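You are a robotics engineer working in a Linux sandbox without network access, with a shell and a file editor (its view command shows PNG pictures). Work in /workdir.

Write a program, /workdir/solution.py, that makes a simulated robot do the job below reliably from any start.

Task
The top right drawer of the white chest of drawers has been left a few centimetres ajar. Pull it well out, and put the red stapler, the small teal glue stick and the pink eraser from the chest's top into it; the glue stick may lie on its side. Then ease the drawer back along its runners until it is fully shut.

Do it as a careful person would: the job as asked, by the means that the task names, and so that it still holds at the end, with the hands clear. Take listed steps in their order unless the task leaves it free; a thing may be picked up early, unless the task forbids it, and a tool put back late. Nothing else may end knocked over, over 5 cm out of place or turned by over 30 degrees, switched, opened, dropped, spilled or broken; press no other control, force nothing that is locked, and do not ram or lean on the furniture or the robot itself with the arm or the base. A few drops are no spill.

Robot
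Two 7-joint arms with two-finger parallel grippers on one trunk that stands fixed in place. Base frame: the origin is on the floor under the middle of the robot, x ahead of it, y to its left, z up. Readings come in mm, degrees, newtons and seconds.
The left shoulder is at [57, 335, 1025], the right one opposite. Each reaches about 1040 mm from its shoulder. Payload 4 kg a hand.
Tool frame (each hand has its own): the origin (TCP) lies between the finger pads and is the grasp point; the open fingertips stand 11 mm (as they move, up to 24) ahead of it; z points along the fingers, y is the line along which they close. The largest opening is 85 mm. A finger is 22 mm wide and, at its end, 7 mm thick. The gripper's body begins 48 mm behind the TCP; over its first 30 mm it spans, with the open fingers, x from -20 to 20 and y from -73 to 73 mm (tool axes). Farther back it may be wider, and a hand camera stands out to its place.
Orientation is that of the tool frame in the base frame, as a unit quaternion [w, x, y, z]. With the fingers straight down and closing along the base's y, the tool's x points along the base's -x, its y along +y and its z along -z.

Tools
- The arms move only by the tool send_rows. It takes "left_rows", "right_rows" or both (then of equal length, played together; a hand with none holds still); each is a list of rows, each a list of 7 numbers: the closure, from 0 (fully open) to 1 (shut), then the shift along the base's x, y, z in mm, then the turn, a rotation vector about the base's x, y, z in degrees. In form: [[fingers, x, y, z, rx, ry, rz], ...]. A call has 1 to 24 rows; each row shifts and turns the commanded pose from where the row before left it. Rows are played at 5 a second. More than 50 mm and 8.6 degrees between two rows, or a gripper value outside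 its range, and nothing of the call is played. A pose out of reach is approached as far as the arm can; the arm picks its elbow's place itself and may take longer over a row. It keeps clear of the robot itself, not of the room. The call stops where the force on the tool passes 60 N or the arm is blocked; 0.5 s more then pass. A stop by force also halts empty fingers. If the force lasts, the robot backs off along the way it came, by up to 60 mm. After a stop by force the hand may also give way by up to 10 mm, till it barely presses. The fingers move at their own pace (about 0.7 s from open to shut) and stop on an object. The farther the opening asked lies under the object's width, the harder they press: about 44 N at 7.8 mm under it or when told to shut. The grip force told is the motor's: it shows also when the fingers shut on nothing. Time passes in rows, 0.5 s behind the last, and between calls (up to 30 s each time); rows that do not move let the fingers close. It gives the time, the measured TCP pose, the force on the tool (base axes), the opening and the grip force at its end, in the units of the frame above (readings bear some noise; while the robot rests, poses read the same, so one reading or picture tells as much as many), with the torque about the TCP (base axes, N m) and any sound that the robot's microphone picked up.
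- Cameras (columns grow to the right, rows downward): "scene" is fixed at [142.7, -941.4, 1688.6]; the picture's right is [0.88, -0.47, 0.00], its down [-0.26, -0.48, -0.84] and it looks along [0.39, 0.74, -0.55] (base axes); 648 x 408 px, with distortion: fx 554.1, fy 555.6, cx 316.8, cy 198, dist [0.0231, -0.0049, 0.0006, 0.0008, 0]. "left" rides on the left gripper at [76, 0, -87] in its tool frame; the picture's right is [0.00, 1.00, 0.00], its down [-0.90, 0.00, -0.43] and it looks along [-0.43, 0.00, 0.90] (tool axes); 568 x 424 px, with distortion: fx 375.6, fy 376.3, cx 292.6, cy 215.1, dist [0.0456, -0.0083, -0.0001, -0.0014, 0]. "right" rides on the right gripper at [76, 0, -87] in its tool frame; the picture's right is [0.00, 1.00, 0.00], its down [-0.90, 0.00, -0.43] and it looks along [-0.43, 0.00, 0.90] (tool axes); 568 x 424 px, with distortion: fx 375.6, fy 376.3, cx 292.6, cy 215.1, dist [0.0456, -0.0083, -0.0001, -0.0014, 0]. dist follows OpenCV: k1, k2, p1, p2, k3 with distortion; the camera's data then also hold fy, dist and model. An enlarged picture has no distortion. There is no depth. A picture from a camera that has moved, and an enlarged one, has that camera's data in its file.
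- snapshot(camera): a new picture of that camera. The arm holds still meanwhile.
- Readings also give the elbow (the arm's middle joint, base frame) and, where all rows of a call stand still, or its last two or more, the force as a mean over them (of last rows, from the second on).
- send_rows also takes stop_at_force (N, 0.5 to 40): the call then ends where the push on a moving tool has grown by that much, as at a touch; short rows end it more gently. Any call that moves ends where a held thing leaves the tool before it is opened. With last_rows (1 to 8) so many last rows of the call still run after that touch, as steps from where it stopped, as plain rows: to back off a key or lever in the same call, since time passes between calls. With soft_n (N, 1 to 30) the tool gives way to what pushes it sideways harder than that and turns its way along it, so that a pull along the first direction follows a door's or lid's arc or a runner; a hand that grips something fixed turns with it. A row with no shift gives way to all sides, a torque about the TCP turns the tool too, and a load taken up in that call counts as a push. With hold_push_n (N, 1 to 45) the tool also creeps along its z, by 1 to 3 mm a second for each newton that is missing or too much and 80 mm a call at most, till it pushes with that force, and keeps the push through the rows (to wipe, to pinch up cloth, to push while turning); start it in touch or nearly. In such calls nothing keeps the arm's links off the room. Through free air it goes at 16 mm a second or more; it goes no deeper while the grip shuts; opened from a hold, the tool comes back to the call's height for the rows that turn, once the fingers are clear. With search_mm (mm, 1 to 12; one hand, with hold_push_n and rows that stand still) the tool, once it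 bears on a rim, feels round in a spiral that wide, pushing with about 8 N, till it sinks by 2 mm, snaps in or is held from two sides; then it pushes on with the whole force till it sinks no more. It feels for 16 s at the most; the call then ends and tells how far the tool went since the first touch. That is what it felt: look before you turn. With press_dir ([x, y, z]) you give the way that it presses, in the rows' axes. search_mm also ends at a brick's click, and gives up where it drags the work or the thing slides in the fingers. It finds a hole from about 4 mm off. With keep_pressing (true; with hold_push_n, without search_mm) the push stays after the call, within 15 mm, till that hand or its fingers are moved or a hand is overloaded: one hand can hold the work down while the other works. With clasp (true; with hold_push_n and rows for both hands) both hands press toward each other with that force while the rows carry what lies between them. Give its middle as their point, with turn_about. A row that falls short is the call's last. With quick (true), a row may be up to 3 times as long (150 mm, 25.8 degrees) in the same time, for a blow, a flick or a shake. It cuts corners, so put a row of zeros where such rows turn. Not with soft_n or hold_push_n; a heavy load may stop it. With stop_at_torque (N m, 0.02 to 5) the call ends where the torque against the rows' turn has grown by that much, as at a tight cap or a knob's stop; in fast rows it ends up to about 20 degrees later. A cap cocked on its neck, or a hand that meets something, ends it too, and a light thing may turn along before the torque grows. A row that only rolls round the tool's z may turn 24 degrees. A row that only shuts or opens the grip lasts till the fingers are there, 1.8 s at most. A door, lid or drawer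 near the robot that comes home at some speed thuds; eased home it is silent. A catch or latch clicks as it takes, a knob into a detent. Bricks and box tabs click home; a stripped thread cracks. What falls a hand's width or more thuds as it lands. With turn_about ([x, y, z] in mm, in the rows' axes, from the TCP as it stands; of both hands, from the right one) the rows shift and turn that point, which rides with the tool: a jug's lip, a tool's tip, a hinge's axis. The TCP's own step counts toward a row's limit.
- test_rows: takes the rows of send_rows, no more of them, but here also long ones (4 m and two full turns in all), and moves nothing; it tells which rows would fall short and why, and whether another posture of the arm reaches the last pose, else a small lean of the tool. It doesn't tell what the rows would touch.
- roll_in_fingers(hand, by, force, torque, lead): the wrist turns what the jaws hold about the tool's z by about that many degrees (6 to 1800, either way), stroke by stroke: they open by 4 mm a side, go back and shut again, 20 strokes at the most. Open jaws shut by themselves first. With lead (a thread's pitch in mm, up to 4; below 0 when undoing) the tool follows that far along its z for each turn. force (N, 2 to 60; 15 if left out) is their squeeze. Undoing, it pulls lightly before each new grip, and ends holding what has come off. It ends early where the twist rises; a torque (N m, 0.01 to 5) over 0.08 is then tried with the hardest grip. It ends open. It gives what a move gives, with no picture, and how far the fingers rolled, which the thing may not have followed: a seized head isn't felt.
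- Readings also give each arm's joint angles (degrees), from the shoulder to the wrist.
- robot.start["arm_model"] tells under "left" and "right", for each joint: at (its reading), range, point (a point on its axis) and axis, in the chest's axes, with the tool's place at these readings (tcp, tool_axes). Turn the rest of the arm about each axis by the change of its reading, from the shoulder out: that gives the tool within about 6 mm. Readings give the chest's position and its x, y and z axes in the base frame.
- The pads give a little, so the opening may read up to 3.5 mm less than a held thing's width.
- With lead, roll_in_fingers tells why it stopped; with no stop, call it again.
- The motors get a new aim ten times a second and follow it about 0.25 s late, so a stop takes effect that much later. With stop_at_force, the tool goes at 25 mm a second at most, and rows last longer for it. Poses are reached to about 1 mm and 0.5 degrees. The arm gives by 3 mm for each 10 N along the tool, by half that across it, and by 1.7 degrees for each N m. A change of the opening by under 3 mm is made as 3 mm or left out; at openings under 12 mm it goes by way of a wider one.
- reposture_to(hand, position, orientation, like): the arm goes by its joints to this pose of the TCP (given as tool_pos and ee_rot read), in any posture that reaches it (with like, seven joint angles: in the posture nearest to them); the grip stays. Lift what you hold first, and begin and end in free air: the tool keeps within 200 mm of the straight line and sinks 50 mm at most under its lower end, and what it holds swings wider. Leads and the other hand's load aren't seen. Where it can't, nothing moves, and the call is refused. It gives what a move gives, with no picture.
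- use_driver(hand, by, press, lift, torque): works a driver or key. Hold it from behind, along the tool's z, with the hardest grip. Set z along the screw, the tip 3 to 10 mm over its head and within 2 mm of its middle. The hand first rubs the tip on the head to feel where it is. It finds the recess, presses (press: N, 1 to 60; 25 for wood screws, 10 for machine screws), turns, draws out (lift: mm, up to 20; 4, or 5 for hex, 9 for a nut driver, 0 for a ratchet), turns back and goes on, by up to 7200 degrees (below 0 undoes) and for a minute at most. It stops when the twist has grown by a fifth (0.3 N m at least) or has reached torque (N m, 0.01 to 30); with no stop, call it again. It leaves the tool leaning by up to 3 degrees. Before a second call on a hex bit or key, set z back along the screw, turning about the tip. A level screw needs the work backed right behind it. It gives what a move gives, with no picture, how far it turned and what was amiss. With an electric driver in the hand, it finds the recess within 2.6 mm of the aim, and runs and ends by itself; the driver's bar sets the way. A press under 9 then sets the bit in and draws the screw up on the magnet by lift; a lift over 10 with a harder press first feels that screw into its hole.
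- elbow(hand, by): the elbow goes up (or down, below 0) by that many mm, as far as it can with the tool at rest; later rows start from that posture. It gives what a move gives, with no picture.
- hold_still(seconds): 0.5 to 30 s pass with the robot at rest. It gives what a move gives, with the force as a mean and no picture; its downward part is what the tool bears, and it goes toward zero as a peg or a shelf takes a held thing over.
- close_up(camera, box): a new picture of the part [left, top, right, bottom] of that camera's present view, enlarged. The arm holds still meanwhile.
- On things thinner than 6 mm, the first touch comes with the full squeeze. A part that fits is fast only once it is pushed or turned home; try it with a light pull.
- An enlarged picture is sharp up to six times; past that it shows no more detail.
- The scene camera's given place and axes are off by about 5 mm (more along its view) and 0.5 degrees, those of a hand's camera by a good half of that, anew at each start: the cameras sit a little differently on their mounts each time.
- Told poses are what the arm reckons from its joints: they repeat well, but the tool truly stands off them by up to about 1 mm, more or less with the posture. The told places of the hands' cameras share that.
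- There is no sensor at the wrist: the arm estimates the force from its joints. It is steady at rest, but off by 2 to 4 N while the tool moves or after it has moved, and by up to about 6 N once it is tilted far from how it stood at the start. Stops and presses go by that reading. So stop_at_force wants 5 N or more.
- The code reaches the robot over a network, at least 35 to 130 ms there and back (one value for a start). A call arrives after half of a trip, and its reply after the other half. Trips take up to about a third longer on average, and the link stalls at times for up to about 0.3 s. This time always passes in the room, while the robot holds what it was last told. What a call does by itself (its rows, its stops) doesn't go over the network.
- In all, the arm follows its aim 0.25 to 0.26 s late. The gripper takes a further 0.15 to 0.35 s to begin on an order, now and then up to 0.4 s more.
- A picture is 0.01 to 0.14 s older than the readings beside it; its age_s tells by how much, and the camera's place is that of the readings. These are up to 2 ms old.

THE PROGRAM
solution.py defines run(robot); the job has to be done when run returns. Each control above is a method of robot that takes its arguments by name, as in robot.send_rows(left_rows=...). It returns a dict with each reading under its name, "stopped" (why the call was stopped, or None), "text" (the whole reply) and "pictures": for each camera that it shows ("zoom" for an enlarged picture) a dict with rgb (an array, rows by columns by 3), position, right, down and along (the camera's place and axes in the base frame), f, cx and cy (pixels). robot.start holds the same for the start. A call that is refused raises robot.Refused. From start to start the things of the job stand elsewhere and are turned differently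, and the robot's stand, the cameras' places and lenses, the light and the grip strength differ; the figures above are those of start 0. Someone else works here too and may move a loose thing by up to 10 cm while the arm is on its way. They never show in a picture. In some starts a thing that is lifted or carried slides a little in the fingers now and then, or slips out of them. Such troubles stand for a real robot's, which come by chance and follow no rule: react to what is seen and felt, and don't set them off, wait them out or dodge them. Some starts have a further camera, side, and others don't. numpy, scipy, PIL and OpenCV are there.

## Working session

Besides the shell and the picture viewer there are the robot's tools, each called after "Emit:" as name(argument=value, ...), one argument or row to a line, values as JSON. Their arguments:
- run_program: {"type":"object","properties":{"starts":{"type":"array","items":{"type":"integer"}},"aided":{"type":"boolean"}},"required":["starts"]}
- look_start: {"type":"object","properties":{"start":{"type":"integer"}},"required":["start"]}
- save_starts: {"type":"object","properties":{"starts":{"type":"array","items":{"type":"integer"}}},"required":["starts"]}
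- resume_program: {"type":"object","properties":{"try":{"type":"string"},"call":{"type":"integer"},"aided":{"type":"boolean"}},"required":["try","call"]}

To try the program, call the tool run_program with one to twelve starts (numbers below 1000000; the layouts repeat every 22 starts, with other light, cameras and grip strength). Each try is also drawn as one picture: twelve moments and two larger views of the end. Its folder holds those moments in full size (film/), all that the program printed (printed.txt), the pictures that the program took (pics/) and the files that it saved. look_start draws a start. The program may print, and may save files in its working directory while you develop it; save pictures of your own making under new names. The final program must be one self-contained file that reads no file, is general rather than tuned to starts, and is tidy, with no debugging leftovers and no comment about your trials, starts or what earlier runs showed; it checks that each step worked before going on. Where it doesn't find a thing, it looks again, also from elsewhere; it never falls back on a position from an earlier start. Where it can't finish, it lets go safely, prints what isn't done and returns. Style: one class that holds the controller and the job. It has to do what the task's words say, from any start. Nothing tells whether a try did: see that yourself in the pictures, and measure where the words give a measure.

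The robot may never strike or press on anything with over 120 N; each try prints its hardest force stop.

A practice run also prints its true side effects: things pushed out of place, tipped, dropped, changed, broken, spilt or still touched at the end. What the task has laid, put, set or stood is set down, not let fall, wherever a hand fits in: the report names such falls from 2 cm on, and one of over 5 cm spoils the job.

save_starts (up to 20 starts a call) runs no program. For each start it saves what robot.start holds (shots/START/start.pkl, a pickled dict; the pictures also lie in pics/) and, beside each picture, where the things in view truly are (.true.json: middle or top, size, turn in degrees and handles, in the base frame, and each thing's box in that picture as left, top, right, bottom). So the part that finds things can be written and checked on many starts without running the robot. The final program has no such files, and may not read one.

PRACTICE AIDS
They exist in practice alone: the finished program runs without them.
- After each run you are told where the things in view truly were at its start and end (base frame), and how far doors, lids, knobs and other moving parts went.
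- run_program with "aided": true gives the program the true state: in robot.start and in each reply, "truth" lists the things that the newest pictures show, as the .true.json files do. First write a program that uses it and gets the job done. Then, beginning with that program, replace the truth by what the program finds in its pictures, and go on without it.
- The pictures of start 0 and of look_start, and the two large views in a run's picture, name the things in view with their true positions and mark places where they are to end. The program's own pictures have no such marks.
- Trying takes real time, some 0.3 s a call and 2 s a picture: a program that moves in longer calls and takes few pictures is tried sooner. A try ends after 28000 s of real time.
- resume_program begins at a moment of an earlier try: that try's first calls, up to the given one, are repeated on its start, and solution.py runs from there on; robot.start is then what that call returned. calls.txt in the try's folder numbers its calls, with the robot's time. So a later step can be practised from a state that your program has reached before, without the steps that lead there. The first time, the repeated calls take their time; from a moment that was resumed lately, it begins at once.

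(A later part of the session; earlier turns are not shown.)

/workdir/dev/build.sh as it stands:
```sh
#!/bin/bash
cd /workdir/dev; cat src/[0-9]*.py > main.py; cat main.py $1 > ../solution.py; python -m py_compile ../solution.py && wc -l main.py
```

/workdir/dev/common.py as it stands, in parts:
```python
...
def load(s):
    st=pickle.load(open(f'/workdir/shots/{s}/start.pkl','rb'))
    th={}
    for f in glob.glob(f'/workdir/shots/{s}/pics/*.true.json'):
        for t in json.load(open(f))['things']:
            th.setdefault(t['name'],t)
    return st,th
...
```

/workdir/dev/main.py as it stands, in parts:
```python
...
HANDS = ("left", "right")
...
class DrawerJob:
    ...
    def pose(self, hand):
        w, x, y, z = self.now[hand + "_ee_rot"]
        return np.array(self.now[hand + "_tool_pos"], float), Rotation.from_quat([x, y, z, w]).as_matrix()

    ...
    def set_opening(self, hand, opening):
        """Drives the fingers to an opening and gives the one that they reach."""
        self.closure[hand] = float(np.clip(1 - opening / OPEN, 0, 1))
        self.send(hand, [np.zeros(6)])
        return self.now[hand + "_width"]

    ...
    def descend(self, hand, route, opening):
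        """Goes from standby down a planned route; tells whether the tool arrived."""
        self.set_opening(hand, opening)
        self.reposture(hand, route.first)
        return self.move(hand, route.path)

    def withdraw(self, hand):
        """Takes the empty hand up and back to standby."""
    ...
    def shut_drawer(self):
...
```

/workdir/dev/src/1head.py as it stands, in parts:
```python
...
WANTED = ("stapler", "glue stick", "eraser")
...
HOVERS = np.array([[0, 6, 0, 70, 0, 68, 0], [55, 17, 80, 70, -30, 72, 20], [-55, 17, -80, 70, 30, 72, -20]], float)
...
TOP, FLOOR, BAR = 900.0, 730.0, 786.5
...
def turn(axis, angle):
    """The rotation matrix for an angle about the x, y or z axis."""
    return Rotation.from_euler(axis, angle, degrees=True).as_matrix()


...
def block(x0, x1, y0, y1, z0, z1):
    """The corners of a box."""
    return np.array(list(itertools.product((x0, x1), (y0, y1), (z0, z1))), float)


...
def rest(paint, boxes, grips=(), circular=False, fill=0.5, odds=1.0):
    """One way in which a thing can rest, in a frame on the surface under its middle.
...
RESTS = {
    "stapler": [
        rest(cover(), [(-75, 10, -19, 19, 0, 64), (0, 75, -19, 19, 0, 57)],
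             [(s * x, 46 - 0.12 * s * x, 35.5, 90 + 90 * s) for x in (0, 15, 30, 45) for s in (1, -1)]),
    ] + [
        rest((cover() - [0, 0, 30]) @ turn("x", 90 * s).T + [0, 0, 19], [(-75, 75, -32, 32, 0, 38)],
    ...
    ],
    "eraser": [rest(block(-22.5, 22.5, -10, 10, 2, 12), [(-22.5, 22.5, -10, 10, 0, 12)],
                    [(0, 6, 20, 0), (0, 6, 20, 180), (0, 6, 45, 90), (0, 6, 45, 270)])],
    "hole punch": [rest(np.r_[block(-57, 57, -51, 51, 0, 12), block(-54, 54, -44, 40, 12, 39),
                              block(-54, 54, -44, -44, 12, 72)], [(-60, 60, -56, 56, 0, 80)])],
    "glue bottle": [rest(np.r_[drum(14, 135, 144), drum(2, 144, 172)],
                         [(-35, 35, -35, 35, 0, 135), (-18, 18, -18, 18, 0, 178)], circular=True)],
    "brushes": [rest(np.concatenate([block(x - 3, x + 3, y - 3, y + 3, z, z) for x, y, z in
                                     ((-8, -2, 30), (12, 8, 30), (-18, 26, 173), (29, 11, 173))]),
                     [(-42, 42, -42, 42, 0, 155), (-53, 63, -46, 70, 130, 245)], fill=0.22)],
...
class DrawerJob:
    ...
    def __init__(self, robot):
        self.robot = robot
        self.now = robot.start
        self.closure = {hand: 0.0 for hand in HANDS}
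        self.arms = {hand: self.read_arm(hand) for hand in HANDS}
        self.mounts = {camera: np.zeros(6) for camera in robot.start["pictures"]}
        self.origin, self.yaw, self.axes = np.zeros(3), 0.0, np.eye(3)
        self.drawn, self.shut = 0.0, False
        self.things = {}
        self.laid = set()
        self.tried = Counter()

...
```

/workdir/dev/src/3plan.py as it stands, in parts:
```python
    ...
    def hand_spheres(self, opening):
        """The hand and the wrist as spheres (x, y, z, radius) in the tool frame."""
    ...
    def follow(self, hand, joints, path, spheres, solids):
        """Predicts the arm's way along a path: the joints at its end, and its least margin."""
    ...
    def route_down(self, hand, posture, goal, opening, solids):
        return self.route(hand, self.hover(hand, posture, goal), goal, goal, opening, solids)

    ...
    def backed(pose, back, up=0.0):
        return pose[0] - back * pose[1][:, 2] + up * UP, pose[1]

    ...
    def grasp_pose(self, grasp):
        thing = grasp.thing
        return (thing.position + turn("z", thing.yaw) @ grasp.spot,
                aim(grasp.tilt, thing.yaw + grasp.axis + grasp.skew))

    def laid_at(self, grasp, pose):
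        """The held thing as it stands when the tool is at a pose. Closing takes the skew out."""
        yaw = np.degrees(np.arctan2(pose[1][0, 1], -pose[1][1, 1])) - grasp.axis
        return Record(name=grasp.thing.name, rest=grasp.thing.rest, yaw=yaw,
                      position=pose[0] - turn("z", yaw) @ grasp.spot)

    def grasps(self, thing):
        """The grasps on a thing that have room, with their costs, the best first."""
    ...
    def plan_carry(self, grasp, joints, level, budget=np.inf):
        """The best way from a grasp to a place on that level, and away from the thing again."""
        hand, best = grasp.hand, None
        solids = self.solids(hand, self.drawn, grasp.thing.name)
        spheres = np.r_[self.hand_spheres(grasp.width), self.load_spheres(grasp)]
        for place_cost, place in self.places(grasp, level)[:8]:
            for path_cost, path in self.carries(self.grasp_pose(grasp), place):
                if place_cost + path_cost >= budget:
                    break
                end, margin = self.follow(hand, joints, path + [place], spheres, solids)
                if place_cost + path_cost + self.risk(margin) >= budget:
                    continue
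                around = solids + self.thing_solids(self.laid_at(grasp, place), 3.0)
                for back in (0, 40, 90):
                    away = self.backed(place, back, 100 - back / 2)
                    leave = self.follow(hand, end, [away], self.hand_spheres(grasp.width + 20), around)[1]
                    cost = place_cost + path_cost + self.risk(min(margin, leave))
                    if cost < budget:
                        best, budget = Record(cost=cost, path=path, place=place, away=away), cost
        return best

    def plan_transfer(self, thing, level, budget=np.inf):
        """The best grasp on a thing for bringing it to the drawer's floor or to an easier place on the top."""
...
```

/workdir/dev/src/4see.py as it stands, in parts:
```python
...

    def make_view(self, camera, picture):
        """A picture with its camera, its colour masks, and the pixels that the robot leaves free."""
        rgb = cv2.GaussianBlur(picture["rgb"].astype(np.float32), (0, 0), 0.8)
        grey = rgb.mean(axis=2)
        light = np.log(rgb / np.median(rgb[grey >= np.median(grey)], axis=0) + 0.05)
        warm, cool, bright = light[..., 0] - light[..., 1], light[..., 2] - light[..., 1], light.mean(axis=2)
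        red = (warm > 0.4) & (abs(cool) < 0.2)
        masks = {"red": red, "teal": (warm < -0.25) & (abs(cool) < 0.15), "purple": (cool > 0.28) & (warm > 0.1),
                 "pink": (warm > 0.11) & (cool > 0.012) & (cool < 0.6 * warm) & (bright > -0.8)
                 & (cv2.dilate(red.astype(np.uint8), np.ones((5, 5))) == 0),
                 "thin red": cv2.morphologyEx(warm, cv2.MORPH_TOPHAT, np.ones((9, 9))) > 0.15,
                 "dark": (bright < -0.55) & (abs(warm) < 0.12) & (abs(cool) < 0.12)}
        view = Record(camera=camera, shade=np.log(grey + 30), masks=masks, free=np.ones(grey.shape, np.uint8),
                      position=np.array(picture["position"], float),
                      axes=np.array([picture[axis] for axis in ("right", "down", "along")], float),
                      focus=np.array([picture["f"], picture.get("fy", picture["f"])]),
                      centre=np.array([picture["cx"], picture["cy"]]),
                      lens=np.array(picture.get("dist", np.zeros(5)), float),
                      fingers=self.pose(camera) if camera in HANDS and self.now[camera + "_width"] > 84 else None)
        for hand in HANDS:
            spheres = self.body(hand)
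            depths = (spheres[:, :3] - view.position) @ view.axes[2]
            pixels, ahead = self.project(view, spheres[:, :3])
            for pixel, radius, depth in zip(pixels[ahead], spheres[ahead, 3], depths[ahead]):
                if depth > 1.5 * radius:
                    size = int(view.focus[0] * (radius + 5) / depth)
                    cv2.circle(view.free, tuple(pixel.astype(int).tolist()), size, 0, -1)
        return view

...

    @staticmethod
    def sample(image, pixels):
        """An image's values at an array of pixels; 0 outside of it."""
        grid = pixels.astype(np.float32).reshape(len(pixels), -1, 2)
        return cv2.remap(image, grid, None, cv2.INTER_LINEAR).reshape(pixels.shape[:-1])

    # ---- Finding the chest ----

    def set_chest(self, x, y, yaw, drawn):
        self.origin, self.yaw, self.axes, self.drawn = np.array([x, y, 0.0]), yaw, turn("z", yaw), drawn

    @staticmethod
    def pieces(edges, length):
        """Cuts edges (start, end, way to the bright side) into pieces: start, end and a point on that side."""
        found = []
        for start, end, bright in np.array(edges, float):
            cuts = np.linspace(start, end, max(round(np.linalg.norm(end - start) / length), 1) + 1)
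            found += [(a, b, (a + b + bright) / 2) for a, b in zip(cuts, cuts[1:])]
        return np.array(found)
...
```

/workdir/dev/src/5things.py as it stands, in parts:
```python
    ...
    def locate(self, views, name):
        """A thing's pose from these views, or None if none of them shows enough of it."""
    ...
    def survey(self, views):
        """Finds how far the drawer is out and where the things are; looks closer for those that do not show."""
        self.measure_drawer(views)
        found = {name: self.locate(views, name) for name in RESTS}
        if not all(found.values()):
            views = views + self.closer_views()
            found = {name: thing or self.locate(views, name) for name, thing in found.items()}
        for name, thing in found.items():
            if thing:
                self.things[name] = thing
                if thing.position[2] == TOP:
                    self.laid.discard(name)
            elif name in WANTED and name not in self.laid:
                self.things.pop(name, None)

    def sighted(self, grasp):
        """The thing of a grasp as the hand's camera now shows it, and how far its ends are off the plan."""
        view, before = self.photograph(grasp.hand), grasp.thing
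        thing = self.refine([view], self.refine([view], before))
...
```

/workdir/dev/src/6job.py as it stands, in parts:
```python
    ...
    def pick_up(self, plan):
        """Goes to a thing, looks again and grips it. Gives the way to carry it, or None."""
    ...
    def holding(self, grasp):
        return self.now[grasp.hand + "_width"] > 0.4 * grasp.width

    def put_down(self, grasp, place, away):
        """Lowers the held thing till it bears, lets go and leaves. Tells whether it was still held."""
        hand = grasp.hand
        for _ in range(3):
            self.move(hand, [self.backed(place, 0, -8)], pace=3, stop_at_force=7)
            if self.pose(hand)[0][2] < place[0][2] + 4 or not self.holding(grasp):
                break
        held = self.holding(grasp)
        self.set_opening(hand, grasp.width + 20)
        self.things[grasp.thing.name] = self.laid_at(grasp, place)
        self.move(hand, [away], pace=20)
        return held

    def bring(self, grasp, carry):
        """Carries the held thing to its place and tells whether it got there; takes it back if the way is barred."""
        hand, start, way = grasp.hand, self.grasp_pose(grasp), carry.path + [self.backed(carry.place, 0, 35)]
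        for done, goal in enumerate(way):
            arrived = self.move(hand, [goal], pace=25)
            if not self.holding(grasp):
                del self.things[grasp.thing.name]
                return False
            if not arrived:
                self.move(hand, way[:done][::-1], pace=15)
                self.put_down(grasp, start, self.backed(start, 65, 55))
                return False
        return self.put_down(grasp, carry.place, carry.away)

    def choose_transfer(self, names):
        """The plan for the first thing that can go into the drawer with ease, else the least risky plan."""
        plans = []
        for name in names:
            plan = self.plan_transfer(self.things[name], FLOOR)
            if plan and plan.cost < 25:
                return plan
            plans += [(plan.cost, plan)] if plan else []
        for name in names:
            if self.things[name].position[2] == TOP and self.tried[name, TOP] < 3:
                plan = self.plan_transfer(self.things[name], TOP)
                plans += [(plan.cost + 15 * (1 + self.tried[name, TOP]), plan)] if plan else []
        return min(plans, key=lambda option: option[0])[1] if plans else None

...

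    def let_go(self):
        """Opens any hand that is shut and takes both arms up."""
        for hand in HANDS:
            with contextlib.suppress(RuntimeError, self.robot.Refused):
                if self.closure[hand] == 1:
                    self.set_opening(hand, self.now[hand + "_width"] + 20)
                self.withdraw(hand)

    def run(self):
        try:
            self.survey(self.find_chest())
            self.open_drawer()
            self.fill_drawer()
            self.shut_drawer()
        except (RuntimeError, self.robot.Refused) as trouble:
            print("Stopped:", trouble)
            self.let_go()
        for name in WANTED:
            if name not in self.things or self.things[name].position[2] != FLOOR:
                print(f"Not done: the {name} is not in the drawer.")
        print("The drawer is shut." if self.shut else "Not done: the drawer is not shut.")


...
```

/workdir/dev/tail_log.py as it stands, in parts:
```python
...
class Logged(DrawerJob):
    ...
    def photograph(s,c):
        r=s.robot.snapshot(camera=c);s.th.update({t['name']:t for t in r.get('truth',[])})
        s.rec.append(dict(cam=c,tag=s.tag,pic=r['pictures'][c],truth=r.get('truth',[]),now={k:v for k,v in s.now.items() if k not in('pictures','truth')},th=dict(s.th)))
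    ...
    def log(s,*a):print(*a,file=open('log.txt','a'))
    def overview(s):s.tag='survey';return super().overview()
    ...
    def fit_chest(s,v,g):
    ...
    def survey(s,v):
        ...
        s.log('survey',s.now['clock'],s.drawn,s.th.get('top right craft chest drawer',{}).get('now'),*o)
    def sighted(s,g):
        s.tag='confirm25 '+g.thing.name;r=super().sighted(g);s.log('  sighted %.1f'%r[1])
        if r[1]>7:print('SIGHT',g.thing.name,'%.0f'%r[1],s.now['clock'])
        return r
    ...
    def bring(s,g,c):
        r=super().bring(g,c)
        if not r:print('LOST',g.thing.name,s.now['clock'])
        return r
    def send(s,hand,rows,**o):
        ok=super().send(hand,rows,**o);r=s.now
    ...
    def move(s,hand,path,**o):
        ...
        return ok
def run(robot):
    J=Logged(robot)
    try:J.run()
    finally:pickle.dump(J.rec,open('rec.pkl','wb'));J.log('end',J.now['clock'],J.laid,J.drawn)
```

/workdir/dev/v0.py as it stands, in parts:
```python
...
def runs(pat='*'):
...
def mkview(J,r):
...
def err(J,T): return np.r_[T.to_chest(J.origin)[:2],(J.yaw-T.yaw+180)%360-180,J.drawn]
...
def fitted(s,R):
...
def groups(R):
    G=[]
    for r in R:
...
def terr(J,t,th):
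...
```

View /workdir/dev/m1.png

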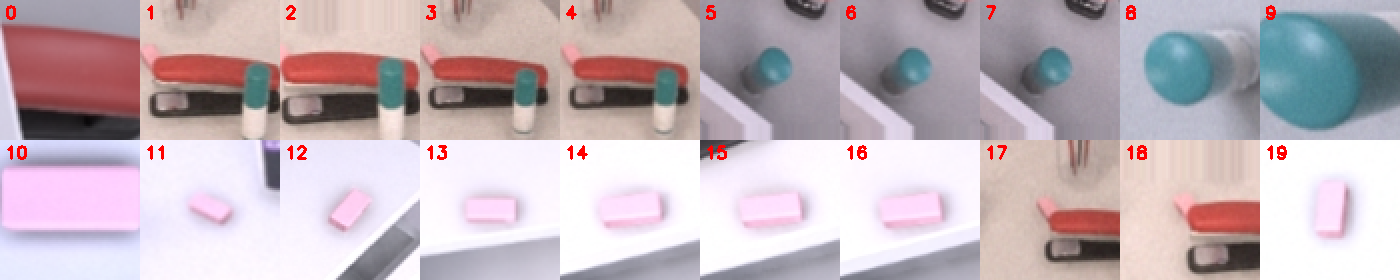

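```bash
cd /workdir/dev; python - <<'E'
p='src/4see.py';s=open(p).read()
a=s.index('    def make_view(');b=s.index('        view = Record(camera=camera')
s=s[:a]+'''    @staticmethod
    def colour_masks(rgb):
        """Where each colour shows, judged against the picture's own white."""
        unclipped = rgb[rgb.max(axis=2) < 250]
        white = np.median(unclipped[unclipped[:, 1] >= np.percentile(unclipped[:, 1], 60)], axis=0)
        light = np.log(rgb / white + 0.05)
        warm, cool, bright = light[..., 0] - light[..., 1], light[..., 2] - light[..., 1], light.mean(axis=2)
        red = (warm > 0.4) & (abs(cool) < 0.2)
        pink = np.where(rgb[..., 0] > 249, warm > 0.045, (warm > 0.11) & (cool > 0.012) & (cool < 0.6 * warm))
        return {"red": red, "teal": (warm < -0.25) & (abs(cool) < 0.18), "purple": (cool > 0.28) & (warm > 0.1),
                "pink": pink & (bright > -0.8) & (cv2.dilate(red.astype(np.uint8), np.ones((5, 5))) == 0),
                "thin red": cv2.morphologyEx(warm, cv2.MORPH_TOPHAT, np.ones((9, 9))) > 0.15,
                "dark": (bright < -0.55) & (abs(warm) < 0.12) & (abs(cool) < 0.12)}

    def make_view(self, camera, picture):
        """A picture with its camera, its colour masks, and the pixels that the robot leaves free."""
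        rgb = cv2.GaussianBlur(picture["rgb"].astype(np.float32), (0, 0), 0.8)
'''+s[b:]
s=s.replace('''        view = Record(camera=camera, shade=np.log(grey + 30), masks=masks, free=np.ones(grey.shape, np.uint8),
                      position=np.array(picture["position"], float),''','''        view = Record(camera=camera, shade=np.log(rgb.mean(axis=2) + 30), masks=self.colour_masks(rgb),
                      free=np.ones(rgb.shape[:2], np.uint8), position=np.array(picture["position"], float),''')
open(p,'w').write(s)
E
export OMP_NUM_THREADS=1 OPENBLAS_NUM_THREADS=1; python v7.py '01*' | sed -n '/^eraser/,$p' | cut -c1-100; grep " 357.7 s" ../runs/011_start21/calls.txt
python - <<'E'
s=open('/workdir/dev/tail_log.py').read()
s=s[:s.index('def run(robot):')]+'''
def boot(robot):
    J=Logged(robot)
    for c in('scene','left','right'):J.photograph(c)
    d=J.th['top right craft chest drawer'];n=np.array(d['axis']);n/=np.linalg.norm(n);o=np.array(d['handles'][0])-d['now']*n
    J.set_chest(o[0],o[1],np.degrees(np.arctan2(n[0],-n[1])),d['now'])
    for h in HANDS:
        J.closure[h]=1-J.now[h+'_width']/85.2;J.closure[h]=float(np.clip(J.closure[h],0,1));J.withdraw(h)
    V=J.overview();J.fit_chest(V,[(*J.origin[:2],J.yaw,J.drawn)]);J.survey(V);return J
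'''
open('/workdir/dev/tail_boot.py','w').write(s)
open('/workdir/dev/tail_x.py','w').write(s+'''
def run(robot):
    J=boot(robot);J.shut_drawer();print(J.shut)
''')
E
./build.sh tail_x.py
```

```text
eraser 330 [0.69 0.78 0.83 0.88 0.93]
  0.25 18 11 right 900 [219. 118. 117.] [227. 207. 202.] [ 0.49  0.01 -0.31]
  0.30 18 10 right 900 [236. 162. 165.] [233. 213. 210.] [ 0.27  0.03 -0.11]
  0.32 18 5 right 900 [239. 163. 166.] [234. 214. 210.] [ 0.28  0.04 -0.1 ]
  0.34 7 12 left 900 [185. 189. 207.] [155. 156. 172.] [-0.01 -0.01  0.23]
  0.37 18 6 right 900 [229. 145. 147.] [230. 210. 205.] [ 0.35  0.04 -0.17]
  0.58 18 29 left 730 [210. 154. 170.] [224. 217. 231.] [ 0.26  0.04 -0.18]
  0.66 18 17 right 900 [241. 166. 170.] [235. 215. 212.] [ 0.27  0.04 -0.09]
  0.72 18 24 right 900 [245. 173. 179.] [236. 216. 213.] [ 0.25  0.04 -0.06]
  0.73 4 24 right 900 [252. 217. 252.] [240. 244. 255.] [0.16 0.1  0.02]
  0.73 4 44 right 730 [227. 179. 211.] [240. 244. 255.] [ 0.24  0.11 -0.13]
[[ 0.08  0.11  0.23  0.29  0.3 ]
 [ 0.    0.03  0.06  0.11  0.17]
 [-0.5  -0.23 -0.01  0.15  0.16]]
184 357.7 s send_rows
1119 main.py
```

Emit:
resume_program(
  try="011_start21",
  call=184,
  aided=true,
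)

```text
start 21: the program crashed; ended at 358 s after 1 calls; force stops 0; side effects: none; picture: runs/013_start21/film.png
truly, at the start (base frame, mm): top right craft chest drawer middle [736.0, 109.0, 768.0], slid to 60.0 (shut 0.0, open 343.0); glue stick middle [474.0, 348.0, 948.0], turned 141.0 degrees; stapler middle [658.0, 362.0, 916.0], turned -29.0 degrees; eraser middle [611.0, 122.0, 906.0], turned 126.0 degrees; hole punch lever middle [429.0, 546.0, 958.0], turned to -0.0 degrees (shut 0.0, open 16.0); stapler arm middle [659.0, 361.0, 941.0], turned to -0.0 degrees (shut 0.0, open 9.0); hole punch middle [436.0, 554.0, 919.0], turned -40.0 degrees; top left craft chest drawer middle [434.0, 496.0, 768.0], slid to 0.0 (shut 0.0, open 343.0); glue bottle middle [792.0, 269.0, 987.0], turned -37.0 degrees
truly, at the end (base frame, mm): top right craft chest drawer middle [563.0, -65.0, 768.0], slid to 304.9 (shut 0.0, open 343.0); glue stick middle [493.0, 88.0, 779.0], turned 110.0 degrees; stapler middle [604.0, -12.0, 746.0], turned -30.0 degrees; eraser middle [544.0, -143.0, 764.0], turned -120.0 degrees; stapler arm middle [605.0, -13.0, 771.0], turned to -0.0 degrees (shut 0.0, open 9.0)
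truly, parts that move: top right craft chest drawer slides from 0 (shut) to 343 (open) mm: 60 at the start, 60 to 304.9 on the way, 304.9 at the end; hole punch lever turns from 0 (shut) to 16 (open) degrees: -0 at the start, -0 to -0 on the way, -0 at the end; stapler arm turns from 0 (shut) to 9 (open) degrees: -0 at the start, -0 to -0 on the way, -0 at the end; top left craft chest drawer slides from 0 (shut) to 343 (open) mm: 0 at the start, 0 to 0 on the way, 0 at the end; second right craft chest drawer slides from 0 (shut) to 343 (open) mm: 0 at the start, 0 to 0 on the way, 0 at the end; second left craft chest drawer slides from 0 (shut) to 343 (open) mm: 0 at the start, 0 to 0 on the way, 0 at the end
Traceback (most recent call last):
  File "solution.py", line 1187, in run
    J=boot(robot);J.shut_drawer();print(J.shut)
  File "solution.py", line 1179, in boot
    for c in('scene','left','right'):J.photograph(c)
                                     ~~~~~~~~~~~~^^^
  File "solution.py", line 1129, in photograph
    return s.make_view(c,r['pictures'][c])
           ~~~~~~~~~~~^^^^^^^^^^^^^^^^^^^^
  File "solution.py", line 613, in make_view
    pixels, ahead = self.project(view, spheres[:, :3])
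                    ~~~~~~~~~~~~^^^^^^^^^^^^^^^^^^^^^^
  File "solution.py", line 627, in project
    position, axes = self.camera_pose(view)
                     ~~~~~~~~~~~~~~~~^^^^^^
  File "solution.py", line 622, in camera_pose
    mount = self.mounts[view.camera]
            ~~~~~~~~~~~^^^^^^^^^^^^^
KeyError: 'scene'
```

```bash
cd /workdir/dev; grep -n "mounts" src/*.py; python - <<'E'
p='src/1head.py';s=open(p).read()
s=s.replace('self.mounts = {camera: np.zeros(6) for camera in robot.start["pictures"]}','self.mounts = {camera: np.zeros(6) for camera in ("scene", "side", *HANDS)}')
open(p,'w').write(s)
E
python - <<'E'
import pickle
print({tuple(pickle.load(open(f'/workdir/shots/{s}/start.pkl','rb'))['pictures']) for s in range(22)})
E
./build.sh tail_x.py
```

```text
src/1head.py:108:        self.mounts = {camera: np.zeros(6) for camera in robot.start["pictures"]}
src/4see.py:42:        mount = self.mounts[view.camera]
src/4see.py:136:        """Fits the chest, the drawer and the cameras' mounts to the edges in the views.
src/4see.py:146:            self.mounts.update(zip(cameras, values[4:].reshape(-1, 6)))
src/4see.py:158:        values = np.concatenate([guess] + [self.mounts[camera] for camera in cameras])
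src/4see.py:209:        fits, mounts = [(0.0, (0.0, 0.0, 0.0, 0.0), self.mounts)], self.mounts
src/4see.py:211:            self.mounts = dict(mounts)
src/4see.py:213:            fits.append((self.adjust(views), (*self.origin[:2], self.yaw, self.drawn), self.mounts))
src/4see.py:214:        support, chest, self.mounts = max(fits, key=lambda fit: fit[0])
{('scene', 'right', 'left'), ('scene', 'right', 'left', 'side')}
1119 main.py
```

Emit:
resume_program(
  try="011_start21",
  call=184,
  aided=true,
)

```text
start 21: the program ran to its end; ended at 444 s after 47 calls; force stops 0; side effects: none; picture: runs/014_start21/film.png
truly, at the start (base frame, mm): top right craft chest drawer middle [736.0, 109.0, 768.0], slid to 60.0 (shut 0.0, open 343.0); glue stick middle [474.0, 348.0, 948.0], turned 141.0 degrees; stapler middle [658.0, 362.0, 916.0], turned -29.0 degrees; eraser middle [611.0, 122.0, 906.0], turned 126.0 degrees; hole punch lever middle [429.0, 546.0, 958.0], turned to -0.0 degrees (shut 0.0, open 16.0); stapler arm middle [659.0, 361.0, 941.0], turned to -0.0 degrees (shut 0.0, open 9.0); hole punch middle [436.0, 554.0, 919.0], turned -40.0 degrees; top left craft chest drawer middle [434.0, 496.0, 768.0], slid to 0.0 (shut 0.0, open 343.0); glue bottle middle [792.0, 269.0, 987.0], turned -37.0 degrees
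truly, at the end (base frame, mm): top right craft chest drawer middle [779.0, 151.0, 768.0], slid to 0.0 (shut 0.0, open 343.0); hole punch lever middle [429.0, 546.0, 958.0], turned to -0.0 degrees (shut 0.0, open 16.0)
truly, parts that move: top right craft chest drawer slides from 0 (shut) to 343 (open) mm: 60 at the start, -0 to 304.9 on the way, 0 at the end; hole punch lever turns from 0 (shut) to 16 (open) degrees: -0 at the start, -0 to -0 on the way, -0 at the end; stapler arm turns from 0 (shut) to 9 (open) degrees: -0 at the start, -0 to -0 on the way, -0 at the end; top left craft chest drawer slides from 0 (shut) to 343 (open) mm: 0 at the start, 0 to 0 on the way, 0 at the end; second right craft chest drawer slides from 0 (shut) to 343 (open) mm: 0 at the start, 0 to 0 on the way, 0 at the end
OFF eraser 0 3 [ -17. -123.  730.] [ -20. -122.  740.] tilt 90 384.5
True
```

```bash
cd /workdir/dev; python - <<'E'
p='src/1head.py';s=open(p).read()
a=s.index('    "eraser": [rest(');b=s.index('    "hole punch": [rest')
s=s[:a]+'''    "eraser": [
        rest(block(-22.5, 22.5, -10, 10, 2, 12), [(-22.5, 22.5, -10, 10, 0, 12)],
             [(0, 6, 20, 0), (0, 6, 20, 180), (0, 6, 45, 90), (0, 6, 45, 270)]),
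    ] + [
        rest(block(-x, x, -6, 6, 2, z), [(-x, x, -6, 6, 0, z)], [(0, z - 15, 12, 0), (0, z - 15, 12, 180)], odds=0.93)
        for x, z in ((22.5, 20), (10, 45))
    ],
'''+s[b:]
s=s.replace("        self.laid = set()\n","")
open(p,'w').write(s)

p='src/3plan.py';s=open(p).read()
s=s.replace("position=pose[0] - turn(\"z\", yaw) @ grasp.spot)","position=np.round(pose[0] - turn(\"z\", yaw) @ grasp.spot, 1))")
s=s.replace('''                end, margin = self.follow(hand, joints, path + [place], spheres, solids)
''','''                lifted, rise = self.follow(hand, joints, path[:1], self.hand_spheres(grasp.width), solids)
                end, margin = self.follow(hand, lifted, path[1:] + [place], spheres, solids)
                margin = min(rise, margin)
''')
s+='''    def plan_nudge(self, thing):
        """A way to come astride a thing that stands on edge, and to tip it over with the side of a finger."""
        for _, grasp in self.grasps(thing)[:30]:
            hand, solids = grasp.hand, self.solids(grasp.hand, self.drawn, thing.name)
            astride = self.backed(self.grasp_pose(grasp), 0, 11)
            for posture, side in itertools.product(HOVERS, (1, -1)):
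                route = self.route_down(hand, posture, self.backed(astride, 65, 55), grasp.opening, solids)
                pushed = astride[0] + side * (grasp.opening / 2 + 9) * astride[1][:, 1], astride[1]
                path = [astride, pushed, self.backed(pushed, 20, 50)]
                margin = self.follow(hand, route.last, path, self.hand_spheres(grasp.opening), solids)[1]
                if min(route.margin, margin) > 12:
                    return Record(grasp=grasp, route=route, path=path)
        return None

'''
open(p,'w').write(s)

p='src/5things.py';s=open(p).read()
a=s.index("        for name, thing in found.items():\n            if thing:");b=s.index("    def sighted")
s=s[:a]+'''        for name, thing in found.items():
            if thing:
                self.things[name] = thing
            elif name in self.things_on(TOP):
                del self.things[name]

    def things_on(self, level):
        """The names of those of the job's things that are on the top, or on the drawer's floor."""
        return [name for name in WANTED if name in self.things and self.things[name].position[2] == level]

'''+s[b:]
open(p,'w').write(s)

p='src/6job.py';s=open(p).read()
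a=s.index('    def put_down');b=s.index('    def let_go')
s=s[:a]+'''    def put_down(self, grasp, place, away):
        """Lowers the held thing till it bears, lets go and leaves."""
        hand = grasp.hand
        for _ in range(3):
            self.move(hand, [self.backed(place, 0, -8)], pace=3, stop_at_force=7)
            if self.pose(hand)[0][2] < place[0][2] + 4 or not self.holding(grasp):
                break
        self.set_opening(hand, grasp.width + 20)
        self.things[grasp.thing.name] = self.laid_at(grasp, place)
        self.move(hand, [away], pace=20)

    def bring(self, grasp, carry):
        """Carries the held thing to its place, or back if the way is barred. Forgets where it is if it slips out."""
        hand, start, way = grasp.hand, self.grasp_pose(grasp), carry.path + [self.backed(carry.place, 0, 35)]
        for done, goal in enumerate(way):
            arrived = self.move(hand, [goal], pace=25)
            if not self.holding(grasp):
                del self.things[grasp.thing.name]
                return
            if not arrived:
                self.move(hand, way[:done][::-1], pace=15)
                self.put_down(grasp, start, self.backed(start, 65, 55))
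                return
        self.put_down(grasp, carry.place, carry.away)

    def choose_transfer(self):
        """The plan for the first thing that can go into the drawer with ease, else the least risky plan."""
        plans = []
        for name in self.things_on(TOP):
            plan = self.plan_transfer(self.things[name], FLOOR)
            if plan and plan.cost < 25:
                return plan
            plans += [(plan.cost, plan)] if plan else []
        for name in self.things_on(TOP):
            plan = self.plan_transfer(self.things[name], TOP) if self.tried[name, TOP] < 3 else None
            plans += [(plan.cost + 15 * (1 + self.tried[name, TOP]), plan)] if plan else []
        return min(plans, key=lambda option: option[0])[1] if plans else None

    def move_a_thing(self):
        """Brings one more thing into the drawer, or nearer to it. Tells whether there was one to try."""
        plan = self.choose_transfer()
        if plan is None:
            return False
        grasp, before = plan.grasp, plan.grasp.thing
        carry = self.pick_up(plan)
        if carry:
            self.bring(grasp, carry)
        self.withdraw(grasp.hand)
        self.survey(self.overview())
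        after = self.things.get(before.name)
        self.tried[before.name, plan.level] += 1
        if after and np.linalg.norm(after.position - before.position) < 10:
            self.tried[before.name, grasp.hand, grasp.tilt] += 1
        return True

    def lay_eraser_flat(self):
        """Tips the eraser over if it has come to stand on edge. Tells whether there was cause to try."""
        eraser = self.things.get("eraser")
        on_edge = eraser and eraser.rest is not RESTS["eraser"][0]
        plan = self.plan_nudge(eraser) if on_edge and self.tried["nudge"] < 4 else None
        if plan is None:
            return False
        hand = plan.grasp.hand
        if self.descend(hand, plan.route, plan.grasp.opening) and self.sighted(plan.grasp)[1] < 7:
            self.move(hand, plan.path[:2], pace=8, stop_at_force=10)
            self.move(hand, plan.path[2:], pace=20)
        self.withdraw(hand)
        self.survey(self.overview())
        self.tried.update(["nudge", ("eraser", hand, plan.grasp.tilt)])
        return True

    def fill_drawer(self):
        for _ in range(20):
            if not (self.lay_eraser_flat() or self.move_a_thing()):
                return

'''+s[b:]
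s=s.replace("if name not in self.things or self.things[name].position[2] != FLOOR:","if name not in self.things_on(FLOOR):")
open(p,'w').write(s)

s=open('tail_log.py').read()
s=s.replace("""        r=super().bring(g,c)
        if not r:print('LOST',g.thing.name,s.now['clock'])
        return r""","""        super().bring(g,c)
        if g.thing.name not in s.things:print('LOST',g.thing.name,s.now['clock'])
    def plan_nudge(s,t):
        p=super().plan_nudge(t);print('NUDGE',s.now['clock'],p and (p.grasp.hand,p.grasp.tilt,p.grasp.skew,p.grasp.opening));return p""").replace("J.laid,","")
open('tail_log.py','w').write(s)
b=open('tail_boot.py').read();b=b[b.index('def boot'):];open('boot.txt','w').write(b)
open('mk.sh','w').write("#!/bin/bash\ncd /workdir/dev; (sed '/^def run(robot)/,$d' tail_log.py; cat boot.txt $1) > tail_x.py; ./build.sh tail_x.py\n")
open('r_fill.txt','w').write('''
def run(robot):
    J=boot(robot)
    try:J.fill_drawer();print([(n,t['tilt']) for n,t in J.th.items() if n in WANTED],J.things_on(FLOOR))
    finally:pickle.dump(J.rec,open('rec.pkl','wb'))
''')
E
chmod +x mk.sh; ./mk.sh r_fill.txt
cat > v8.py <<'E'
from v0 import *
# all surveys of the recorded runs: report only anomalies
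np.set_printoptions(precision=0);N=0;E=[]
for s,R in runs(sys.argv[1]):
    J,T,sup=fitted(s,R);e=err(J,T)
    if sup<.58 or abs(e[:2]).max()>3:print('chest',s,'%.2f'%sup,e)
    for g in groups(R):
        if len(g)<3:continue
        g=g[-5:];V=[mkview(J,r) for r in g];th=g[-1]['th'];J.drawn=d=th['top right craft chest drawer']['now']
        if d<30:continue
        for n in (sys.argv[2:] or RESTS):
            f=J.locate(V,n);N+=1
            if f is None:print(s,g[0]['now']['clock'],n,'none');continue
            k=[i for i,w in enumerate(RESTS[n]) if w is f.rest][0]
            if n in th:
                e=np.linalg.norm(f.position[:2]-th[n]['centre'][:2]);E.append(e);tl=th[n]['tilt']>30 and n!='hole punch'
                if e>5 or bool(k)!=tl:print(s,g[0]['now']['clock'],n,terr(J,f,th),th[n]['tilt'])
print(N,np.percentile(E,[50,90,99])*10)
E
export OMP_NUM_THREADS=1 OPENBLAS_NUM_THREADS=1; python v8.py '01[01]*'
```

```text
1162 main.py
294 [12. 21. 29.]
```

Emit:
resume_program(
  try="011_start21",
  call=184,
  aided=true,
)

```text
start 21: the program ran to its end; ended at 385 s after 20 calls; force stops 0; side effects: eraser was dropped, not set down; eraser was let fall 21 cm into its place; picture: runs/015_start21/film.png
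truly, at the start (base frame, mm): top right craft chest drawer middle [736.0, 109.0, 768.0], slid to 60.0 (shut 0.0, open 343.0); glue stick middle [474.0, 348.0, 948.0], turned 141.0 degrees; stapler middle [658.0, 362.0, 916.0], turned -29.0 degrees; eraser middle [611.0, 122.0, 906.0], turned 126.0 degrees; hole punch lever middle [429.0, 546.0, 958.0], turned to -0.0 degrees (shut 0.0, open 16.0); stapler arm middle [659.0, 361.0, 941.0], turned to -0.0 degrees (shut 0.0, open 9.0); hole punch middle [436.0, 554.0, 919.0], turned -40.0 degrees; top left craft chest drawer middle [434.0, 496.0, 768.0], slid to 0.0 (shut 0.0, open 343.0); glue bottle middle [792.0, 269.0, 987.0], turned -37.0 degrees
truly, at the end (base frame, mm): top right craft chest drawer middle [563.0, -65.0, 768.0], slid to 304.9 (shut 0.0, open 343.0); glue stick middle [493.0, 88.0, 779.0], turned 110.0 degrees; stapler middle [604.0, -12.0, 746.0], turned -30.0 degrees; eraser middle [521.0, -103.0, 736.0], turned -125.0 degrees; hole punch lever middle [429.0, 546.0, 958.0], turned to -0.0 degrees (shut 0.0, open 16.0)
truly, parts that move: top right craft chest drawer slides from 0 (shut) to 343 (open) mm: 60 at the start, 60 to 304.9 on the way, 304.9 at the end; hole punch lever turns from 0 (shut) to 16 (open) degrees: -0 at the start, -0 to -0 on the way, -0 at the end; stapler arm turns from 0 (shut) to 9 (open) degrees: -0 at the start, -0 to -0 on the way, -0 at the end; top left craft chest drawer slides from 0 (shut) to 343 (open) mm: 0 at the start, 0 to 0 on the way, 0 at the end
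    361.4 left [-105. -152. 1269.] F [ 1.  0. -3.] w 17.9 {}  ['heard: thud']
OFF eraser 0 1 [  -3. -176.  730.] [  -4. -175.  736.] tilt 180 385.4
[('glue stick', 0), ('stapler', 0), ('eraser', 180)] ['stapler', 'glue stick', 'eraser']
```

```bash
cd /workdir/dev; python - <<'E'
p='src/1head.py';s=open(p).read()
s=s.replace("        self.things = {}\n","        self.things = {}\n        self.laid = set()\n")
open(p,'w').write(s)
p='src/5things.py';s=open(p).read()
a=s.index("            elif name in self.things_on(TOP):");b=s.index("    def sighted")
s=s[:a]+'''                if thing.position[2] == TOP:
                    self.laid.discard(name)
            elif name in WANTED and name not in self.laid:
                self.things.pop(name, None)

'''+s[b:]
open(p,'w').write(s)
p='src/6job.py';s=open(p).read()
s=s.replace('''        self.set_opening(hand, grasp.width + 20)
        self.things[grasp.thing.name] = self.laid_at(grasp, place)
''','''        thing = self.things[grasp.thing.name] = self.laid_at(grasp, place)
        if self.holding(grasp) and thing.position[2] == FLOOR:
            self.laid.add(thing.name)
        self.set_opening(hand, grasp.width + 20)
''')
s=s.replace('''        plans = []
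        for name in self.things_on(TOP):
            plan = self.plan_transfer(self.things[name], FLOOR)''','''        plans, names = [], [name for name in WANTED if name in self.things and name not in self.laid]
        for name in names:
            plan = self.plan_transfer(self.things[name], FLOOR)''')
s=s.replace('''        for name in self.things_on(TOP):
            plan = self.plan_transfer(self.things[name], TOP) if self.tried[name, TOP] < 3 else None
            plans += [(plan.cost + 15 * (1 + self.tried[name, TOP]), plan)] if plan else []''','''        for name in names:
            if self.things[name].position[2] == TOP and self.tried[name, TOP] < 3:
                plan = self.plan_transfer(self.things[name], TOP)
                plans += [(plan.cost + 15 * (1 + self.tried[name, TOP]), plan)] if plan else []''')
s=s.replace('''    def fill_drawer(self):
''','''    def fill_drawer(self):
        """Lays the things into the drawer. One that has fallen in is taken up again and set down."""
''')
s=s.replace('''            if name not in self.things_on(FLOOR):
                print(f"Not done: the {name} is not in the drawer.")''','''            if name not in self.laid:
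                fell_in = name in self.things and self.things[name].position[2] == FLOOR
                print(f"Not done: the {name}", "fell into the drawer." if fell_in else "is not in the drawer.")''')
open(p,'w').write(s)
E
sed -i 's/J.things_on(FLOOR)/J.laid/; s/J=boot(robot)$/J=boot(robot);J.laid={n for n in WANTED[:2] if J.things[n].position[2]==FLOOR}/' r_fill.txt; ./mk.sh r_fill.txt
```

```text
1166 main.py
```

Emit:
resume_program(
  try="011_start21",
  call=184,
  aided=true,
)

```text
start 21: the program ran to its end; ended at 441 s after 49 calls; force stops 0; side effects: eraser was dropped, not set down; eraser was let fall 20 cm into its place; picture: runs/016_start21/film.png
truly, at the start (base frame, mm): top right craft chest drawer middle [736.0, 109.0, 768.0], slid to 60.0 (shut 0.0, open 343.0); glue stick middle [474.0, 348.0, 948.0], turned 141.0 degrees; stapler middle [658.0, 362.0, 916.0], turned -29.0 degrees; eraser middle [611.0, 122.0, 906.0], turned 126.0 degrees; hole punch lever middle [429.0, 546.0, 958.0], turned to -0.0 degrees (shut 0.0, open 16.0); stapler arm middle [659.0, 361.0, 941.0], turned to -0.0 degrees (shut 0.0, open 9.0); hole punch middle [436.0, 554.0, 919.0], turned -40.0 degrees; top left craft chest drawer middle [434.0, 496.0, 768.0], slid to 0.0 (shut 0.0, open 343.0); glue bottle middle [792.0, 269.0, 987.0], turned -37.0 degrees
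truly, at the end (base frame, mm): top right craft chest drawer middle [563.0, -65.0, 768.0], slid to 304.9 (shut 0.0, open 343.0); glue stick middle [493.0, 88.0, 779.0], turned 110.0 degrees; stapler middle [604.0, -12.0, 746.0], turned -30.0 degrees; eraser middle [566.0, -120.0, 736.0], turned 105.0 degrees; hole punch lever middle [429.0, 546.0, 958.0], turned to -0.0 degrees (shut 0.0, open 16.0)
truly, parts that move: top right craft chest drawer slides from 0 (shut) to 343 (open) mm: 60 at the start, 60 to 304.9 on the way, 304.9 at the end; hole punch lever turns from 0 (shut) to 16 (open) degrees: -0 at the start, -0 to -0 on the way, -0 at the end; stapler arm turns from 0 (shut) to 9 (open) degrees: -0 at the start, -0 to -0 on the way, -0 at the end; top left craft chest drawer slides from 0 (shut) to 343 (open) mm: 0 at the start, 0 to 0 on the way, 0 at the end; second right craft chest drawer slides from 0 (shut) to 343 (open) mm: 0 at the start, 0 to 0 on the way, 0 at the end
    361.2 left [-105. -154. 1268.] F [ 1.  1. -1.] w 17.9 {}  ['heard: thud, thud']
[('glue stick', 0), ('stapler', 0), ('eraser', 0)] {'glue stick', 'stapler', 'eraser'}
```

```bash
cd /workdir/dev; ls ../runs/014_start21 ../runs/016_start21; python - <<'E'
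import pickle
for t in('015','016'):
    R=pickle.load(open(f'/workdir/runs/{t}_start21/rec.pkl','rb'))
    n=R[0]['now'];print(t,n['clock'],n['left_width'],n['left_grasp_force'],n['left_tool_pos'],n['stopped'],[ (x['name'],x['centre']) for r in R[:3] for x in r['truth'] if x['name']=='eraser'])
    print(n['text'][-300:])
E
head -5 ../runs/014_start21/log.txt | cut -c1-200; sed -n '180,190p' ../runs/016_start21/calls.txt; sed -n '180,190p' ../runs/011_start21/calls.txt
```

```text
../runs/014_start21:
calls.txt
film
film.png
log.txt
pics
printed.txt
solution.py

../runs/016_start21:
calls.txt
film
film.png
log.txt
pics
printed.txt
rec.pkl
solution.py
015 357.6 18.4 32.7 [594.7, -148.9, 962.3] None [('eraser', [594.0, -148.0, 941.0]), ('eraser', [593.0, -148.0, 942.0]), ('eraser', [594.0, -148.0, 942.0])]
t_width: 85.1
right_grasp_force: 0.0
right_joint angles: [-11.6, -21.9, 0.3, 91.7, 0.2, 50.4, -0.2]
right_elbow: [-95.2, -304.1, 1415.1]
left joints allow a turn about the tool's z of: [180.0, -220.0]
chest position: [-0.1, 0.1, 1024.8]
chest axes: [[1.0, 0.0, 0.0], [0.0, 1.0, 0.0], [0.0, 0.0, 1.0]]
016 357.6 18.4 32.7 [594.7, -148.9, 962.3] None [('eraser', [594.0, -148.0, 940.0]), ('eraser', [594.0, -148.0, 941.0]), ('eraser', [594.0, -148.0, 941.0])]
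t_width: 85.1
right_grasp_force: 0.0
right_joint angles: [-11.6, -21.9, 0.3, 91.7, 0.2, 50.4, -0.2]
right_elbow: [-95.2, -304.1, 1415.1]
left joints allow a turn about the tool's z of: [180.0, -220.0]
chest position: [-0.1, 0.1, 1024.8]
chest axes: [[1.0, 0.0, 0.0], [0.0, 1.0, 0.0], [0.0, 0.0, 1.0]]
fit 0.65 [-2.  1.] 305
survey 384.5 306.0 304.9 staple[ -9. -54. 730.] glue s[-157.  -60.  730.] eraser[ -17. -123.  730.] hole p[-528.  230.  900.] glue b[-74. 280. 900.] brushe[124. 316. 900.]
slide (np.float64(8.1), {'hand': 'left', 'goal': 0, 'u': -30, 'pitch': 35, 'spin': 90, 'lean': 0})
    410.8 left [-31. -35. 790.] F [ -6. -17.   4.] w 11.2 {'soft_n': 12}  []
    411.8 left [-31. -23. 790.] F [ -5. -16.   5.] w 11.2 {'soft_n': 12}  []
180 351.8 s send_rows
181 351.9 s snapshot
182 353.7 s send_rows
183 354.7 s send_rows
184 357.6 s send_rows
185 357.7 s snapshot
186 357.9 s snapshot
187 358.0 s snapshot
188 361.2 s send_rows
189 364.4 s reposture_to
190 365.3 s reposture_to
180 351.8 s send_rows
181 351.9 s snapshot
182 353.7 s send_rows
183 354.7 s send_rows
184 357.7 s send_rows
185 360.2 s send_rows
186 363.4 s reposture_to
187 365.2 s send_rows
188 367.2 s reposture_to
189 367.4 s snapshot
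190 369.5 s reposture_to
```

```bash
cd /workdir/dev; tail -1 ../runs/015_start21/calls.txt; cat > r_shut.txt <<'E'

def run(robot):
    J=boot(robot);J.shut_drawer();print(J.shut)
E
./mk.sh r_shut.txt
```

```text
204 385.4 s reposture_to
1166 main.py
```

Emit:
resume_program(
  try="015_start21",
  call=204,
  aided=true,
)

```text
start 21: the program ran to its end; ended at 467 s after 46 calls; force stops 0; side effects: eraser was dropped, not set down; picture: runs/017_start21/film.png
truly, at the start (base frame, mm): top right craft chest drawer middle [736.0, 109.0, 768.0], slid to 60.0 (shut 0.0, open 343.0); glue stick middle [474.0, 348.0, 948.0], turned 141.0 degrees; stapler middle [658.0, 362.0, 916.0], turned -29.0 degrees; eraser middle [611.0, 122.0, 906.0], turned 126.0 degrees; hole punch lever middle [429.0, 546.0, 958.0], turned to -0.0 degrees (shut 0.0, open 16.0); stapler arm middle [659.0, 361.0, 941.0], turned to -0.0 degrees (shut 0.0, open 9.0); hole punch middle [436.0, 554.0, 919.0], turned -40.0 degrees; top left craft chest drawer middle [434.0, 496.0, 768.0], slid to 0.0 (shut 0.0, open 343.0); glue bottle middle [792.0, 269.0, 987.0], turned -37.0 degrees
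truly, at the end (base frame, mm): top right craft chest drawer middle [779.0, 151.0, 768.0], slid to 0.0 (shut 0.0, open 343.0); hole punch lever middle [429.0, 546.0, 958.0], turned to -0.0 degrees (shut 0.0, open 16.0)
truly, parts that move: top right craft chest drawer slides from 0 (shut) to 343 (open) mm: 60 at the start, 0 to 304.9 on the way, 0 at the end; hole punch lever turns from 0 (shut) to 16 (open) degrees: -0 at the start, -0 to -0 on the way, -0 at the end; stapler arm turns from 0 (shut) to 9 (open) degrees: -0 at the start, -0 to -0 on the way, -0 at the end; top left craft chest drawer slides from 0 (shut) to 343 (open) mm: 0 at the start, 0 to 0 on the way, 0 at the end; second right craft chest drawer slides from 0 (shut) to 343 (open) mm: 0 at the start, 0 to 0 on the way, 0 at the end
OFF eraser 0 2 [  -2. -176.  730.] [  -4. -175.  736.] tilt 180 406.7
True
```

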